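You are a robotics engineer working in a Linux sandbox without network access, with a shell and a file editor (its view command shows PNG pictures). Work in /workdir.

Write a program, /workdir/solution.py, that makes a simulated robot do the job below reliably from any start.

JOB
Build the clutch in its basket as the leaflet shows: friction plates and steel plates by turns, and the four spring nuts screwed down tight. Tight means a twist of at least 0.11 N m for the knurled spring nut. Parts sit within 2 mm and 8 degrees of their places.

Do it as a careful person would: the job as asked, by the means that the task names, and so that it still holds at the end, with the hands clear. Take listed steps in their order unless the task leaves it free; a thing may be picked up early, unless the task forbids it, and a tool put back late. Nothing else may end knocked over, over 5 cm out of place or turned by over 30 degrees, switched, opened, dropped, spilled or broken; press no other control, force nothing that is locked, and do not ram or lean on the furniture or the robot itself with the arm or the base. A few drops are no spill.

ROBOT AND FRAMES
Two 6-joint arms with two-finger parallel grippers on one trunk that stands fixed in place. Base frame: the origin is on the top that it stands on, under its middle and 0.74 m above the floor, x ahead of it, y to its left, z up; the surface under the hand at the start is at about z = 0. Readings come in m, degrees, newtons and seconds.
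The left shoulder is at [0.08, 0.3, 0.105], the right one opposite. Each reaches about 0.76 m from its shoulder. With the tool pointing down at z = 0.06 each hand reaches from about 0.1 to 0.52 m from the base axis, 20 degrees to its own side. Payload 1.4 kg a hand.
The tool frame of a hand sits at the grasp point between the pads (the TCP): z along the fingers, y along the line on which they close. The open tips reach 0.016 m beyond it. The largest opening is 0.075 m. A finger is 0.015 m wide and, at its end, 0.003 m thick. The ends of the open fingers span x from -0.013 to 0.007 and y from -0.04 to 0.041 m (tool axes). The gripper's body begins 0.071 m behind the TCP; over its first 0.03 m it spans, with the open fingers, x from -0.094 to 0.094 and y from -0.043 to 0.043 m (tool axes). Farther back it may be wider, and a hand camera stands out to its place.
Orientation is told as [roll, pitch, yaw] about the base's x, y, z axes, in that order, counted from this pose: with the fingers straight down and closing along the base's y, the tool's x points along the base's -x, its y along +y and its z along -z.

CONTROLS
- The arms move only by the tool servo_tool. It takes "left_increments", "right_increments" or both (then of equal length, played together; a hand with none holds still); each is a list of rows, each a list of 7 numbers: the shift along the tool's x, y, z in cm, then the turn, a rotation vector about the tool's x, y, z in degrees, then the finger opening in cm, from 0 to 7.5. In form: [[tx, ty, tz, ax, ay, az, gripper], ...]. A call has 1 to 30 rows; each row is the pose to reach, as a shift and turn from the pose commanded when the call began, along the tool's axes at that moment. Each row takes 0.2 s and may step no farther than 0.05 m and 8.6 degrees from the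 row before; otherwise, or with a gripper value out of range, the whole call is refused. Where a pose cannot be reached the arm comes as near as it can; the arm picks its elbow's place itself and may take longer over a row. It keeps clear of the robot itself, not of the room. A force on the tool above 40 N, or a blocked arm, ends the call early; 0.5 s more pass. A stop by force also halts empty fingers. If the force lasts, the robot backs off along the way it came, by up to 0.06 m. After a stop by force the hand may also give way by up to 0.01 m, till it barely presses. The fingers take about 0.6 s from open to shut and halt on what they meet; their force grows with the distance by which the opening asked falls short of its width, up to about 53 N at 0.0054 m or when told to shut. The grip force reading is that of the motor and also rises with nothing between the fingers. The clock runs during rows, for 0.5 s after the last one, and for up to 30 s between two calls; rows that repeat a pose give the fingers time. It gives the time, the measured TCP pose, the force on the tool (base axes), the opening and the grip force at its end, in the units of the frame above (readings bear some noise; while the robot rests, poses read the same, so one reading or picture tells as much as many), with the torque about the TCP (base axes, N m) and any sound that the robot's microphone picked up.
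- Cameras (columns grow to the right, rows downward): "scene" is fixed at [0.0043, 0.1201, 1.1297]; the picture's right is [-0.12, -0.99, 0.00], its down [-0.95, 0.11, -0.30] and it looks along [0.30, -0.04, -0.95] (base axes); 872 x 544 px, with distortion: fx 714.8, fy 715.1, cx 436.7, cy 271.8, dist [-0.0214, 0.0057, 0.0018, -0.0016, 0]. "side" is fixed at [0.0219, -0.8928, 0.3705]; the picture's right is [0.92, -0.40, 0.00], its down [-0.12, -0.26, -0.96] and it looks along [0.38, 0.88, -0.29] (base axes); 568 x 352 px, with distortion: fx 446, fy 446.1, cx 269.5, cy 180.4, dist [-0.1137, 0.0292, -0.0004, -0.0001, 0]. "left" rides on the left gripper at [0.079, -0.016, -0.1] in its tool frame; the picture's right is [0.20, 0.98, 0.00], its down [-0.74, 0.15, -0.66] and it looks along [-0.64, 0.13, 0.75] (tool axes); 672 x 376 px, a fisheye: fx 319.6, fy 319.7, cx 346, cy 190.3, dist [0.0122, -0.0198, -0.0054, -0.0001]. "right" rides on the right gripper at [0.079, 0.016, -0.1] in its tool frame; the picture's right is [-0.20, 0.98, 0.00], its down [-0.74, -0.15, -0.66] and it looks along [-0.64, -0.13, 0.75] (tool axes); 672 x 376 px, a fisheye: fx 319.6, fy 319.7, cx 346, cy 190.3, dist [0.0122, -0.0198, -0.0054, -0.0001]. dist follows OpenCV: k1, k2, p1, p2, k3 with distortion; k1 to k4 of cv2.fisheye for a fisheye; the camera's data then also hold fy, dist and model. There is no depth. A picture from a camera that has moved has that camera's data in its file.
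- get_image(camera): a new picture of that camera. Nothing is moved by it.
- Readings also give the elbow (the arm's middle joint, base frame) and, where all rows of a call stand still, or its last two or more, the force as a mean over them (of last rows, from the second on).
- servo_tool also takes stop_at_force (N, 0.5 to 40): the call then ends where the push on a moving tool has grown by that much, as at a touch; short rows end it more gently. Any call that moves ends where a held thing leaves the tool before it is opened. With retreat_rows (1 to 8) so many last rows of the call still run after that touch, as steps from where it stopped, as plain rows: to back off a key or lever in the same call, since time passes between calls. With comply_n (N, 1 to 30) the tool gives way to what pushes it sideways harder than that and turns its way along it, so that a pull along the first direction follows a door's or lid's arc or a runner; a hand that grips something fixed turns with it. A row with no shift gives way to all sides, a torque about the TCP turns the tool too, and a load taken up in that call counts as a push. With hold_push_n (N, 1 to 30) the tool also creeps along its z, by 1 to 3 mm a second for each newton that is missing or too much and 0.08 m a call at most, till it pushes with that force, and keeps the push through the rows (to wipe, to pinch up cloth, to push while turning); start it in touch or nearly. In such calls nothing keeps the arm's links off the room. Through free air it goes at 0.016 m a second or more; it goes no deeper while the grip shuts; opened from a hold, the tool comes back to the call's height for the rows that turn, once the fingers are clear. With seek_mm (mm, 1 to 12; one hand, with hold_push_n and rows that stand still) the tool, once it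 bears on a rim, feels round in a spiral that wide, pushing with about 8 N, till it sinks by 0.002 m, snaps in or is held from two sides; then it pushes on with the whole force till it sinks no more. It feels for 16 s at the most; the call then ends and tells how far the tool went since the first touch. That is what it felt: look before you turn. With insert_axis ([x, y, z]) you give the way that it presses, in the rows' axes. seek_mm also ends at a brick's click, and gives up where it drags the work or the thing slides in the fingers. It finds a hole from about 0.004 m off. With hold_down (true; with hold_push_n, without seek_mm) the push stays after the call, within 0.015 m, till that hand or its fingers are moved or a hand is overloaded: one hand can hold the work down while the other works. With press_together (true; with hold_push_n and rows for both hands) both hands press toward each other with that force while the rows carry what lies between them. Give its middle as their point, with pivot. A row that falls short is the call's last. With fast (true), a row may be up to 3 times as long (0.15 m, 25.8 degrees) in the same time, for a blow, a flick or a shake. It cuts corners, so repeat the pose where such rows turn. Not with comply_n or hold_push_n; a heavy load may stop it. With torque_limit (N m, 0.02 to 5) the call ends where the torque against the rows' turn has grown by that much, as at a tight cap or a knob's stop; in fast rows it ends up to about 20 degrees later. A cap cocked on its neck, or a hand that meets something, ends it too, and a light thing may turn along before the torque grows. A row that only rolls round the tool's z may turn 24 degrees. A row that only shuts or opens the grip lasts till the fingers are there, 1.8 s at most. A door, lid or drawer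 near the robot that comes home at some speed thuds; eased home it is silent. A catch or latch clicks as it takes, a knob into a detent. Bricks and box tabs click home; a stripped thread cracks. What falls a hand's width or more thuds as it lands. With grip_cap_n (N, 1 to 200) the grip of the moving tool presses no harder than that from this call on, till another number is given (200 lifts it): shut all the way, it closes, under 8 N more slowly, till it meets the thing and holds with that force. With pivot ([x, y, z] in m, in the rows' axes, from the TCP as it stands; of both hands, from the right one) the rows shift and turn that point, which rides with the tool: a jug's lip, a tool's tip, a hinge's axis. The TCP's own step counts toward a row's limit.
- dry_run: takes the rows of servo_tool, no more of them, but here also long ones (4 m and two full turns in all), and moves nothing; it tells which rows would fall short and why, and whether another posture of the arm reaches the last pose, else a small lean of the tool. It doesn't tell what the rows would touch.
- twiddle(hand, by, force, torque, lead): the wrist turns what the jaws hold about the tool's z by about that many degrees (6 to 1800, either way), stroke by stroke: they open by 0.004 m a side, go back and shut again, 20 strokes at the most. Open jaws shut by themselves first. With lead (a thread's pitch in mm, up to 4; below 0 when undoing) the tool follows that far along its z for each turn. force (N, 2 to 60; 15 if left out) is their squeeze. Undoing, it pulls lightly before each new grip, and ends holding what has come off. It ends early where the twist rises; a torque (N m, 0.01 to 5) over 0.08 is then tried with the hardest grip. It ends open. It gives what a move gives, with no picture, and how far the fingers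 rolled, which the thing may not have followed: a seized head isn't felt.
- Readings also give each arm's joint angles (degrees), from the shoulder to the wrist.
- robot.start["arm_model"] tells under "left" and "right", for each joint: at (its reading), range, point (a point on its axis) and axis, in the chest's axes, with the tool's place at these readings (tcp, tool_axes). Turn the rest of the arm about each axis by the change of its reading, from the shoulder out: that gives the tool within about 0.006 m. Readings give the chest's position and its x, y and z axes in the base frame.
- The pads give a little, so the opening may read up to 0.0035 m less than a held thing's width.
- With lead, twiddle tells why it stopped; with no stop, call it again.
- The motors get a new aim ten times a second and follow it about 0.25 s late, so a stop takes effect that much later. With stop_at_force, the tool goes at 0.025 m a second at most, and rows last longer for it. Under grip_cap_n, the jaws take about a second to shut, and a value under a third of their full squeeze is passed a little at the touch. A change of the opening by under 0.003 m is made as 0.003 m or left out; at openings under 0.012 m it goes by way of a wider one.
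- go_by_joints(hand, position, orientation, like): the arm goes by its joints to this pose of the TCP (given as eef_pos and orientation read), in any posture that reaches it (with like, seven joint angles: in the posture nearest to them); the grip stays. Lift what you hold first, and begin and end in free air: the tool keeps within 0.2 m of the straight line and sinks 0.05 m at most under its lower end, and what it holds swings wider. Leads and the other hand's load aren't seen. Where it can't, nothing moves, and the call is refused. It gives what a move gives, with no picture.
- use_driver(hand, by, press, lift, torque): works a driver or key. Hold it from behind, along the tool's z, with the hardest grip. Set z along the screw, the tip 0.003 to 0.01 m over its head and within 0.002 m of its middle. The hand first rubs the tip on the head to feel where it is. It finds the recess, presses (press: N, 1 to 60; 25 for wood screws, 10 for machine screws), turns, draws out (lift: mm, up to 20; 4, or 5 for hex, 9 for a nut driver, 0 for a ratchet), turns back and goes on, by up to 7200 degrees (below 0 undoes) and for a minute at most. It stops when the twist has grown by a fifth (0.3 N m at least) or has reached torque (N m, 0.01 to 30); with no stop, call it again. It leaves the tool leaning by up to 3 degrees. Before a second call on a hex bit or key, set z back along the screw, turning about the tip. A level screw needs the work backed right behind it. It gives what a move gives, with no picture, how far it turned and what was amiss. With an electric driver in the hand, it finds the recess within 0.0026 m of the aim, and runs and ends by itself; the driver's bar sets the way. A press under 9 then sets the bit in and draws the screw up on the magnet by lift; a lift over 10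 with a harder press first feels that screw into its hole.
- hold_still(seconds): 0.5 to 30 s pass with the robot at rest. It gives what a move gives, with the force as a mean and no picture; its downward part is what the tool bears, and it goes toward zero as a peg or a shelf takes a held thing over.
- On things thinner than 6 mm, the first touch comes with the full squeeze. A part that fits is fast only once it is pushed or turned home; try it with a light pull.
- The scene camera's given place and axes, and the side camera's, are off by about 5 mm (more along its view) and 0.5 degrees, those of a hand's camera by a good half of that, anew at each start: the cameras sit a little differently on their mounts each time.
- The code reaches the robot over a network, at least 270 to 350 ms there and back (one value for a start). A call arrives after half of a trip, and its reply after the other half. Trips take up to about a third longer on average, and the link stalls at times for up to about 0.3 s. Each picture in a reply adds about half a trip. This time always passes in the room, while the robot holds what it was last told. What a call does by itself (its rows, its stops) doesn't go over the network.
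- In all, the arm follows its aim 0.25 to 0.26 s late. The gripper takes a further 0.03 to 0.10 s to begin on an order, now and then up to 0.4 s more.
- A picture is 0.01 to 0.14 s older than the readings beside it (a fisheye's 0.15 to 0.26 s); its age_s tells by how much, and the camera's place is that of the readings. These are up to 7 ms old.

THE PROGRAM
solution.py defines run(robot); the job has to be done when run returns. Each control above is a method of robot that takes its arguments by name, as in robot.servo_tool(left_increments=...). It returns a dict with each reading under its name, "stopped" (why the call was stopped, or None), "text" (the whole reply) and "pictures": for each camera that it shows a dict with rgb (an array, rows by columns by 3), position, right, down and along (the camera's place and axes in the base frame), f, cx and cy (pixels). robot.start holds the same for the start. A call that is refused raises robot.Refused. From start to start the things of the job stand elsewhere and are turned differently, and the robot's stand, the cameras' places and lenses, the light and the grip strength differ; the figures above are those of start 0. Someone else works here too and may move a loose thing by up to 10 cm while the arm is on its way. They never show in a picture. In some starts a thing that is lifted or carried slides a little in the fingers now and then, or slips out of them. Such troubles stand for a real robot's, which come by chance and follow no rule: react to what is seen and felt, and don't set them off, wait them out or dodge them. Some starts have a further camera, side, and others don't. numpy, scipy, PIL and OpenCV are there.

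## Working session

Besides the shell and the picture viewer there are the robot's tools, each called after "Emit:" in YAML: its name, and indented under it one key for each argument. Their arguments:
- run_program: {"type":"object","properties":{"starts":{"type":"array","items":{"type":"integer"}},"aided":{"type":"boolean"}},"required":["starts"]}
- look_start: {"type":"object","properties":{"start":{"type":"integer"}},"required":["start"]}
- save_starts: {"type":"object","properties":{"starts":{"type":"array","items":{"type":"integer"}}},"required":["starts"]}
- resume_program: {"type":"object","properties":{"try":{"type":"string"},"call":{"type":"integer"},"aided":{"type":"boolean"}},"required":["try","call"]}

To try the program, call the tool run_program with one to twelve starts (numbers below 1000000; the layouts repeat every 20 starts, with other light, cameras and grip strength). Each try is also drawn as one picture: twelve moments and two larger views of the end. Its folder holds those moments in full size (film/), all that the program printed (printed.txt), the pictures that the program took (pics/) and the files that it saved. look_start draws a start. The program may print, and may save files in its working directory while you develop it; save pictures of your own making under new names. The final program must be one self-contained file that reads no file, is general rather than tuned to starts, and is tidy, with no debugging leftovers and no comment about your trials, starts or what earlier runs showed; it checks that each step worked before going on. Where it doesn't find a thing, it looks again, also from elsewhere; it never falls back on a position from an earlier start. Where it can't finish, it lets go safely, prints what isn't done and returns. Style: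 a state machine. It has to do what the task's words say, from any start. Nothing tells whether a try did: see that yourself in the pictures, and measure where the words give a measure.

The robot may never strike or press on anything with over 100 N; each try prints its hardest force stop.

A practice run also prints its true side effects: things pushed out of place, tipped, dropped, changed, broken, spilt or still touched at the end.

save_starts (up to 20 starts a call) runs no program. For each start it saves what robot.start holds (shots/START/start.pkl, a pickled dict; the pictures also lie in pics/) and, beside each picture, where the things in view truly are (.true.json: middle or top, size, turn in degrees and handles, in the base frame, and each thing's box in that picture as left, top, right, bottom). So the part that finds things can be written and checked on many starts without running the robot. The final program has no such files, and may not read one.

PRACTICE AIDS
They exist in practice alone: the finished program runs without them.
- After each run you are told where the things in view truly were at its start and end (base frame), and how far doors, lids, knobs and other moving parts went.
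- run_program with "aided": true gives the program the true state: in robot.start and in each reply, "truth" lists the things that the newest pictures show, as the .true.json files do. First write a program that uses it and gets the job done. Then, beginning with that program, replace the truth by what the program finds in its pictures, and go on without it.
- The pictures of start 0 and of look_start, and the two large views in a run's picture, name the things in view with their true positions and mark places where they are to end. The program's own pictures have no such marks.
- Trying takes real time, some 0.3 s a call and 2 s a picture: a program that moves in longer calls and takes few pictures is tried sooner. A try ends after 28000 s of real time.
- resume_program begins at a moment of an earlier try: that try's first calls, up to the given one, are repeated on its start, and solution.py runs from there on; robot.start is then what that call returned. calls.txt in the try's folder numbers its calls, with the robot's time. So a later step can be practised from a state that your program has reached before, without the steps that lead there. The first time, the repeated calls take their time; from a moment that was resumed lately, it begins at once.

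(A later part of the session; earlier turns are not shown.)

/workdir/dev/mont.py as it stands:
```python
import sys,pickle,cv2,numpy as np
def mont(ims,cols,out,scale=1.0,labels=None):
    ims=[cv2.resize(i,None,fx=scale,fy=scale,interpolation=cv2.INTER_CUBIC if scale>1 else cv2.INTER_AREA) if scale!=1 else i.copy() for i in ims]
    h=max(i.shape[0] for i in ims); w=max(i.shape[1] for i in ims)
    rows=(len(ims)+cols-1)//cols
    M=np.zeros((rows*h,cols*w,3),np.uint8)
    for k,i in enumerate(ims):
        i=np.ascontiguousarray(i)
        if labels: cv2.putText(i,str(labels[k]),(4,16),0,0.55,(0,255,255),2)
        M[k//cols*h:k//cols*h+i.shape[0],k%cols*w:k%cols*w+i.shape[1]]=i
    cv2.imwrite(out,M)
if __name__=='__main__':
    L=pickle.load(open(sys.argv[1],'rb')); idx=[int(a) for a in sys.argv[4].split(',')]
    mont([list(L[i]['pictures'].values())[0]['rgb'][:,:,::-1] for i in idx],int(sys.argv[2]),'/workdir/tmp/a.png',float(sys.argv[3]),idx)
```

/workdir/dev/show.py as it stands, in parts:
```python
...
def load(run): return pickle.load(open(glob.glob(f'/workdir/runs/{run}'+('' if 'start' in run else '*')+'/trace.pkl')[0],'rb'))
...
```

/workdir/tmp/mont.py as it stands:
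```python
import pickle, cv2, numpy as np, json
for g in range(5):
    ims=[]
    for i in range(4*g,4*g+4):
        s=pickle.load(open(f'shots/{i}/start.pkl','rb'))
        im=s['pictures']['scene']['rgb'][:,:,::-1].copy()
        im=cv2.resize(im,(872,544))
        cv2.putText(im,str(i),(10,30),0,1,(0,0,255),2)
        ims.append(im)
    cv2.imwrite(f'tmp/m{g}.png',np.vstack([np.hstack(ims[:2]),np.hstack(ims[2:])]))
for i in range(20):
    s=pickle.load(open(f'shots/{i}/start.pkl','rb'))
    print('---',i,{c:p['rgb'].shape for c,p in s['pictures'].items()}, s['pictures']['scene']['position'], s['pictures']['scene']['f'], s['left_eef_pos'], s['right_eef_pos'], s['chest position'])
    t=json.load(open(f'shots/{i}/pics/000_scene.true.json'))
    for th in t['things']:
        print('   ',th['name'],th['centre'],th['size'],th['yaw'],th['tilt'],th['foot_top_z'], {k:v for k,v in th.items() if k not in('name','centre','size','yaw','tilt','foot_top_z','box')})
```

```bash
cd /workdir && cat runs/020_start0/trace.txt | cut -c1-200
```

```text
    v0 nut 0.67 n47 d [-0.2 -0.1  0.3] [ 0.6  0.4 -0. ]
    v0 basket 0.73 n178 d [-0.4 -0.9 -0.3] [-0.2 -0.   0.2]
miss [ 3.  -2.6 21.3] tilt 1.2056984977038483 held [ 1.1  0.1 11.2] lean 0.15289052906814948
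    v1 nut 0.73 n47 d [ 0.1  0.1 -0.1] [ 0.5 -0.3  0. ]
    v1 basket 0.74 n178 d [-0.7 -1.7 -0.5] [-0.2  0.1 -0. ]
miss [ 0.6 -0.2 11.2] tilt 0.15272500258252222 held [ 1.   0.1 11.3] lean 0.7498045045836109
turn 0 True nut [ 1.6 -0.   3.8] yaw 160.2 q6 -87.6 w 18.5 [2.5, -2.6, 1.6] [0.09, 0.04, 0.08]
turn 1 True nut [ 2.3 -0.8  2.8] yaw 160.3 q6 -87.6 w 18.5 [2.3, -2.0, 1.3] [0.0, 0.02, 0.02]
turn 2 True nut [ 1.8 -1.   2.4] yaw 160.7 q6 -87.0 w 18.5 [3.7, -1.3, 1.2] [0.0, -0.01, 0.06]
turn 3 True nut [ 2.5 -0.7  1.9] yaw 160.2 q6 -87.7 w 18.5 [2.6, -2.1, 1.4] [0.02, 0.08, 0.02]
turn 4 True nut [ 2.5 -1.   1.2] yaw 160.2 q6 -87.5 w 18.5 [2.9, -0.8, 0.7] [-0.01, 0.04, 0.09]
turn 5 True nut [ 2.9 -1.3  2.1] yaw 160.6 q6 -87.2 w 18.5 [3.8, -1.1, 1.5] [-0.04, 0.07, 0.02]
turn 6 True nut [ 2.8 -0.7  2. ] yaw 160.3 q6 -87.5 w 18.8 [3.3, -1.5, 0.0] [0.14, 0.17, 0.09]
turn 7 True nut [ 2.7 -1.   1.2] yaw 160.3 q6 -87.6 w 18.5 [3.7, -0.4, 1.1] [0.01, 0.05, 0.04]
turn 8 True nut [ 2.  -0.7  0.1] yaw 160.4 q6 -87.5 w 18.8 [3.7, -1.4, 0.6] [0.05, 0.14, 0.07]
turn 9 True nut [ 2.4 -0.5  0.9] yaw 160.2 q6 -87.6 w 18.5 [6.7, -4.4, 2.8] [0.11, 0.09, 0.01]
    v2 basket 0.73 n188 d [ 0.1 -0.5 -0.1] [-0.1  0.1  0.2]
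  NUT v2 0.69 [-0.2 -0.2 -0.9] tilt 0.1 twist 5.4 tool [-0.9  0.  12.6]
    [1135 servo_tool] stopped in row 26 (left hand): the torque grew by the amount asked; the commanded pose is now the measured one | None
turn 10 False nut [4.  0.5 1.2] yaw -159.0 q6 -48.6 w 18.5 [-0.2, 0.9, -0.3] [-0.03, 0.1, 0.04]
    v3 basket 0.71 n191 d [ 0.5 -1.  -0.2] [-0.1  0.2  0.2]
  NUT v3 0.69 [-0.2 -0.3 -1.1] tilt 0.0 twist 4.1 tool [-0.5  1.1 12.1]
ramp 1 True nut [-0.6  0.4  1.2] yaw -0.5 q6 95.6 w 18.5 [0.2, -0.3, -0.1] [0.01, 0.1, 0.02]
ramp 2 True nut [-0.4  0.3  1.3] yaw -1.2 q6 94.8 w 18.5 [-0.5, 0.2, 0.5] [-0.01, 0.11, 0.03]
ramp 3 True nut [-0.3  0.4  1.2] yaw -1.9 q6 94.1 w 18.5 [-1.0, -0.2, 0.5] [0.01, 0.11, 0.09]
ramp 4 True nut [-0.2  0.4  1.2] yaw -2.4 q6 93.5 w 18.5 [-2.4, 0.7, 0.3] [0.06, 0.08, 0.17]
ramp 5 True nut [0.5 0.1 1.3] yaw -2.9 q6 92.9 w 18.5 [-2.7, 0.0, 0.0] [0.07, 0.13, 0.24]
ramp 6 True nut [0.3 0.3 1.3] yaw -3.7 q6 92.2 w 18.5 [-3.2, 0.8, 0.1] [0.08, 0.05, 0.29]
ramp 7 True nut [0.5 0.1 1.4] yaw -4.6 q6 91.3 w 18.5 [-1.3, 0.6, 0.3] [0.13, 0.1, 0.25]
ramp 8 True nut [0.7 0.1 1.4] yaw -5.3 q6 90.5 w 18.5 [-2.0, -0.1, -0.6] [0.11, 0.14, 0.34]
ramp 9 True nut [0.3 0.2 1.3] yaw -6.0 q6 89.9 w 18.5 [-2.3, 0.3, 0.7] [0.17, 0.12, 0.32]
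ramp 10 True nut [0.6 0.2 1.4] yaw -7.0 q6 88.9 w 18.5 [-2.6, 1.1, 0.1] [0.17, 0.13, 0.39]
ramp 11 True nut [0.9 0.2 1.3] yaw -8.2 q6 87.6 w 18.8 [-3.6, 1.5, 0.7] [0.21, 0.08, 0.34]
ramp 12 True nut [0.5 0.3 1.3] yaw -9.3 q6 86.6 w 18.5 [-3.5, 1.1, -0.1] [0.13, 0.08, 0.39]
ramp 14 True nut [0.8 0.2 1.3] yaw -11.3 q6 84.6 w 18.8 [-3.3, 0.1, -0.2] [0.17, 0.11, 0.34]
ramp 17 True nut [0.9 0.3 1.3] yaw -14.5 q6 81.5 w 18.8 [-2.7, 1.4, 0.0] [0.04, -0.05, 0.32]
ramp 20 True nut [1.  0.1 1.6] yaw -17.9 q6 78.1 w 18.8 [1.3, -1.7, 0.4] [0.05, -0.02, 0.32]
ramp 23 True nut [1.6 0.2 1.6] yaw -21.0 q6 75.0 w 18.8 [-1.9, 1.8, 0.4] [0.14, 0.14, 0.19]
ramp 26 True nut [1.9 0.2 1.6] yaw -23.9 q6 72.2 w 18.5 [-2.2, 2.2, 0.2] [-0.02, 0.11, 0.18]
ramp 29 True nut [ 2.2 -0.2  1.3] yaw -27.0 q6 69.1 w 18.5 [-0.1, 0.4, 0.9] [0.01, -0.09, 0.24]
ramp 32 True nut [ 2.3 -0.   1.3] yaw -28.9 q6 67.3 w 18.5 [-1.1, 1.0, 0.4] [0.05, 0.11, 0.35]
ramp 35 True nut [ 2.6 -0.1  1.4] yaw -31.8 q6 64.5 w 18.5 [-1.7, 1.4, 0.3] [0.15, 0.07, 0.38]
ramp 38 True nut [ 2.5 -0.2  1.3] yaw -35.2 q6 61.4 w 18.5 [-0.1, 0.4, -0.5] [0.12, 0.08, 0.36]
ramp 41 True nut [ 2.6 -0.   1.4] yaw -38.1 q6 58.6 w 18.5 [-0.1, 0.7, 0.0] [0.15, 0.1, 0.31]
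open nut [2.8 1.7 2.6] yaw -39.9 q6 56.9 w 26.4 [-1.9, 1.3, -2.1] [0.02, -0.04, 0.04]
    v4 basket 0.65 n257 d [-1.4 -1.5  0. ] [0.2 0.2 0. ]
  NUT v4 0.68 [ 0.1  0.1 -1.3] tilt 0.3 twist 1.5 tool [ 1.8  0.2 13.3]
```

```bash
cd /workdir && cat dev/ds.py dev/tsmall.py; ls runs; ls shots/0 shots/0/pics; python3 - <<'EOF'
import json,glob
for f in glob.glob('/workdir/shots/1/pics/*scene*.true.json'): 
    d=json.load(open(f)); print(json.dumps(d)[:1500])
EOF
```

```text
import sys,pickle,glob,time; sys.path[:0]=['/workdir/src','/workdir/dev']
from e_arm import *
from mont import mont
np.set_printoptions(suppress=True,linewidth=200,precision=2)
class FakeRobot: pass
def dataset(s):
    d=pickle.load(open((glob.glob(f'/workdir/runs/00[89]_start{s}/log.pkl'))[0],'rb'))
    rob=FakeRobot(); rob.start=dict(d['start']); rob.start['pictures']={}
    import json
    for side in('left','right'): rob.start['pictures'][side]=json.load(open(glob.glob(f'/workdir/runs/00[89]_start{s}/pics/000_{side}.json')[0]))
    for e in d['log']: e['pic']['rgb']=cv2.imdecode(e['pic']['rgb'],1)
    return rob,d['log'],d['truth']
STARTS=[0,1,2,3,4,7,10,12,13,14,17]
def draw(v,items,scale=3,crop=True,gamma=.7,pad=30,others=()):
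    im=cv2.resize((255*(v.rgb[:,:,::-1]/255.)**gamma).astype(np.uint8),None,fx=scale,fy=scale,interpolation=cv2.INTER_CUBIC); U=[]
    for sh,T in items:
        uv=v.pixels(carry(T,v.outline(sh,T,others)[0])); U.append(uv)
        for p in (uv+.5)*scale-.5: cv2.circle(im,(int(round(p[0])),int(round(p[1]))),1,(0,0,255),-1)
    if crop and sum(map(len,U)):
        U=np.vstack(U)*scale; a=np.maximum(U.min(0)-pad,0).astype(int); b=(U.max(0)+pad).astype(int); im=im[a[1]:b[1],a[0]:b[0]]
    return im
def patch(v,c,half=32,scale=4,gamma=.75):
    im=cv2.getRectSubPix(np.ascontiguousarray(v.rgb[:,:,::-1]),(2*half,2*half),(float(round(c[0]))-.5,float(round(c[1]))-.5))
    return cv2.resize((255*(im/255.)**gamma).astype(np.uint8),None,fx=scale,fy=scale,interpolation=cv2.INTER_CUBIC)
def views(st):
    from f_calib import take_view
    CAL=pickle.load(open('/workdir/dev/cal.pkl','rb'))[st]
    rob,L,truth=dataset(st); A={s:Arm(rob,s) for s in('left','right')}; V=[]
    for s in A: A[s].errors=CAL[0][s]
    for e in L[1:]:
        a=A[e['side']]; a.q=e['q']; a.width=e['width']; v=take_view(a,e['pic']); v.tag=e['tag']; V.append(v)
    for t in truth: t['at']=carry(inv(CAL[1]),np.array([t['centre']])*1000)[0]
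    return V,truth,L
from ds import *
from i_close import *
NAMES={'clutch basket':BASKET,'clutch hub':HUB,'friction plate':FRICTION,'steel plate':STEEL,'red pressure plate':PRESSURE,'hub spacer':SPACER,'lifter bearing':BEARING,'lifter pin':PIN,'clutch spring':SPRING}
if __name__=='__main__':
  ims=[]; lab=[]
  for st in STARTS:
    V,truth,L=views(st); things=[]; out=[]; t0=time.time()
    for t in truth:
        k=NAMES[t['name']]
        if k.period: things.append(Thing(k,level(*t['at'][:2],0 if k in(BASKET,HUB) else 15 if k is PRESSURE else 17,t['yaw']*DEG)))
    for t in truth:
        k=NAMES[t['name']]
        if k.period: continue
        W=[v for v in V if v.tag==t['name'] and norm(v.pixels(t['at'])-v.centre)<110 and norm(v.pose[:3,3]-t['at'])<250]
        W=sorted(W,key=lambda v:norm(v.pixels(t['at'])-v.centre-[0,-65]))[:2]
        if len(W)<2: continue
        f=measure_small(k,np.r_[t['at'][:2]+[2,-2],14],W,things); d=f.pose[:3,3]-t['at']; tl=tilt_of(f.pose)/DEG
        if k is not PIN: tl=min(tl,180-tl)
        tt=min(t['tilt'],180-t['tilt']) if k is not PIN else t['tilt']; bad=abs(tl-tt)>9 or norm(d)>4 or f.score<.3
        out.append('%s%s %.2f %.1f/%.0f %.0f/%.0f'%('!' if bad else '',k.name[:3],f.score,norm(d[:2]),d[2],tl,tt))
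        if bad:
            for v in W: ims.append(cv2.resize(draw(v,[(k.shape,f.pose)],3,pad=50),(180,180))); lab.append('%d %s'%(st,k.name[:3]))
    print(st,'%.0fs'%(time.time()-t0),' | '.join(out))
  mont(ims,10,'/workdir/tmp/a.png',labels=lab)
002_start13
003_start0
004_start5
005_start5
006_start0
006_start1
006_start5
007_start5
008_start13
009_start0
009_start1
009_start10
009_start12
009_start14
009_start17
009_start2
009_start3
009_start4
009_start6
009_start7
009_start9
010_start6
011_start0
011_start1
012_start0
013_start0
014_start0
014_start1
014_start2
015_start0
016_start0
017_start0
018_start0
019_start0
020_start0
shots/0:
pics
start.pkl

shots/0/pics:
000_left.json
000_left.png
000_left.true.json
000_right.json
000_right.png
000_right.true.json
000_scene.json
000_scene.png
000_scene.true.json
000_side.json
000_side.png
000_side.true.json
{"time_s": 0.0, "things": [{"name": "clutch basket", "centre": [0.305, -0.037, 0.035], "size": [0.15, 0.15, 0.07], "yaw": -91.0, "tilt": 0, "foot_top_z": [0.0, 0.07], "box": [369, 218, 464, 314]}, {"name": "hub spacer", "centre": [0.101, 0.032, 0.004], "size": [0.032, 0.032, 0.008], "yaw": 13.0, "tilt": 0, "foot_top_z": [0.0, 0.008], "box": [367, 385, 388, 406]}, {"name": "clutch hub", "centre": [0.466, 0.004, 0.032], "size": [0.106, 0.106, 0.064], "yaw": -92.0, "tilt": 0, "foot_top_z": [0.0, 0.064], "box": [356, 149, 418, 207]}, {"name": "friction plate", "centre": [0.289, 0.35, 0.019], "size": [0.12, 0.11, 0.003], "yaw": -92.0, "tilt": 0, "foot_top_z": [0.017, 0.02], "box": [155, 254, 212, 320]}, {"name": "steel plate", "centre": [0.263, -0.316, 0.018], "size": [0.106, 0.106, 0.002], "yaw": -92.0, "tilt": 0, "foot_top_z": [0.017, 0.019], "box": [557, 249, 606, 313]}, {"name": "friction plate", "centre": [0.284, 0.206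, 0.019], "size": [0.12, 0.11, 0.003], "yaw": -92.0, "tilt": 0, "foot_top_z": [0.017, 0.02], "box": [226, 252, 302, 319]}, {"name": "steel plate", "centre": [0.259, -0.459, 0.018], "size": [0.106, 0.106, 0.002], "yaw": -92.0, "tilt": 0, "foot_top_z": [0.017, 0.019], "box": [672, 255, 712, 311]}, {"name": "friction plate", "centre": [0.433, 0.344, 0.019], "size": [0.12, 0.11, 0.003], "yaw": -92.0, "tilt": 0, "foot_top_z": [0.017, 0.02], "box": [145, 173, 218, 235]}, {"name": "steel plate", "centre": [0.407, -0.32, 0.018], "size": [0.106, 0.106, 0.002], "yaw": -92
```

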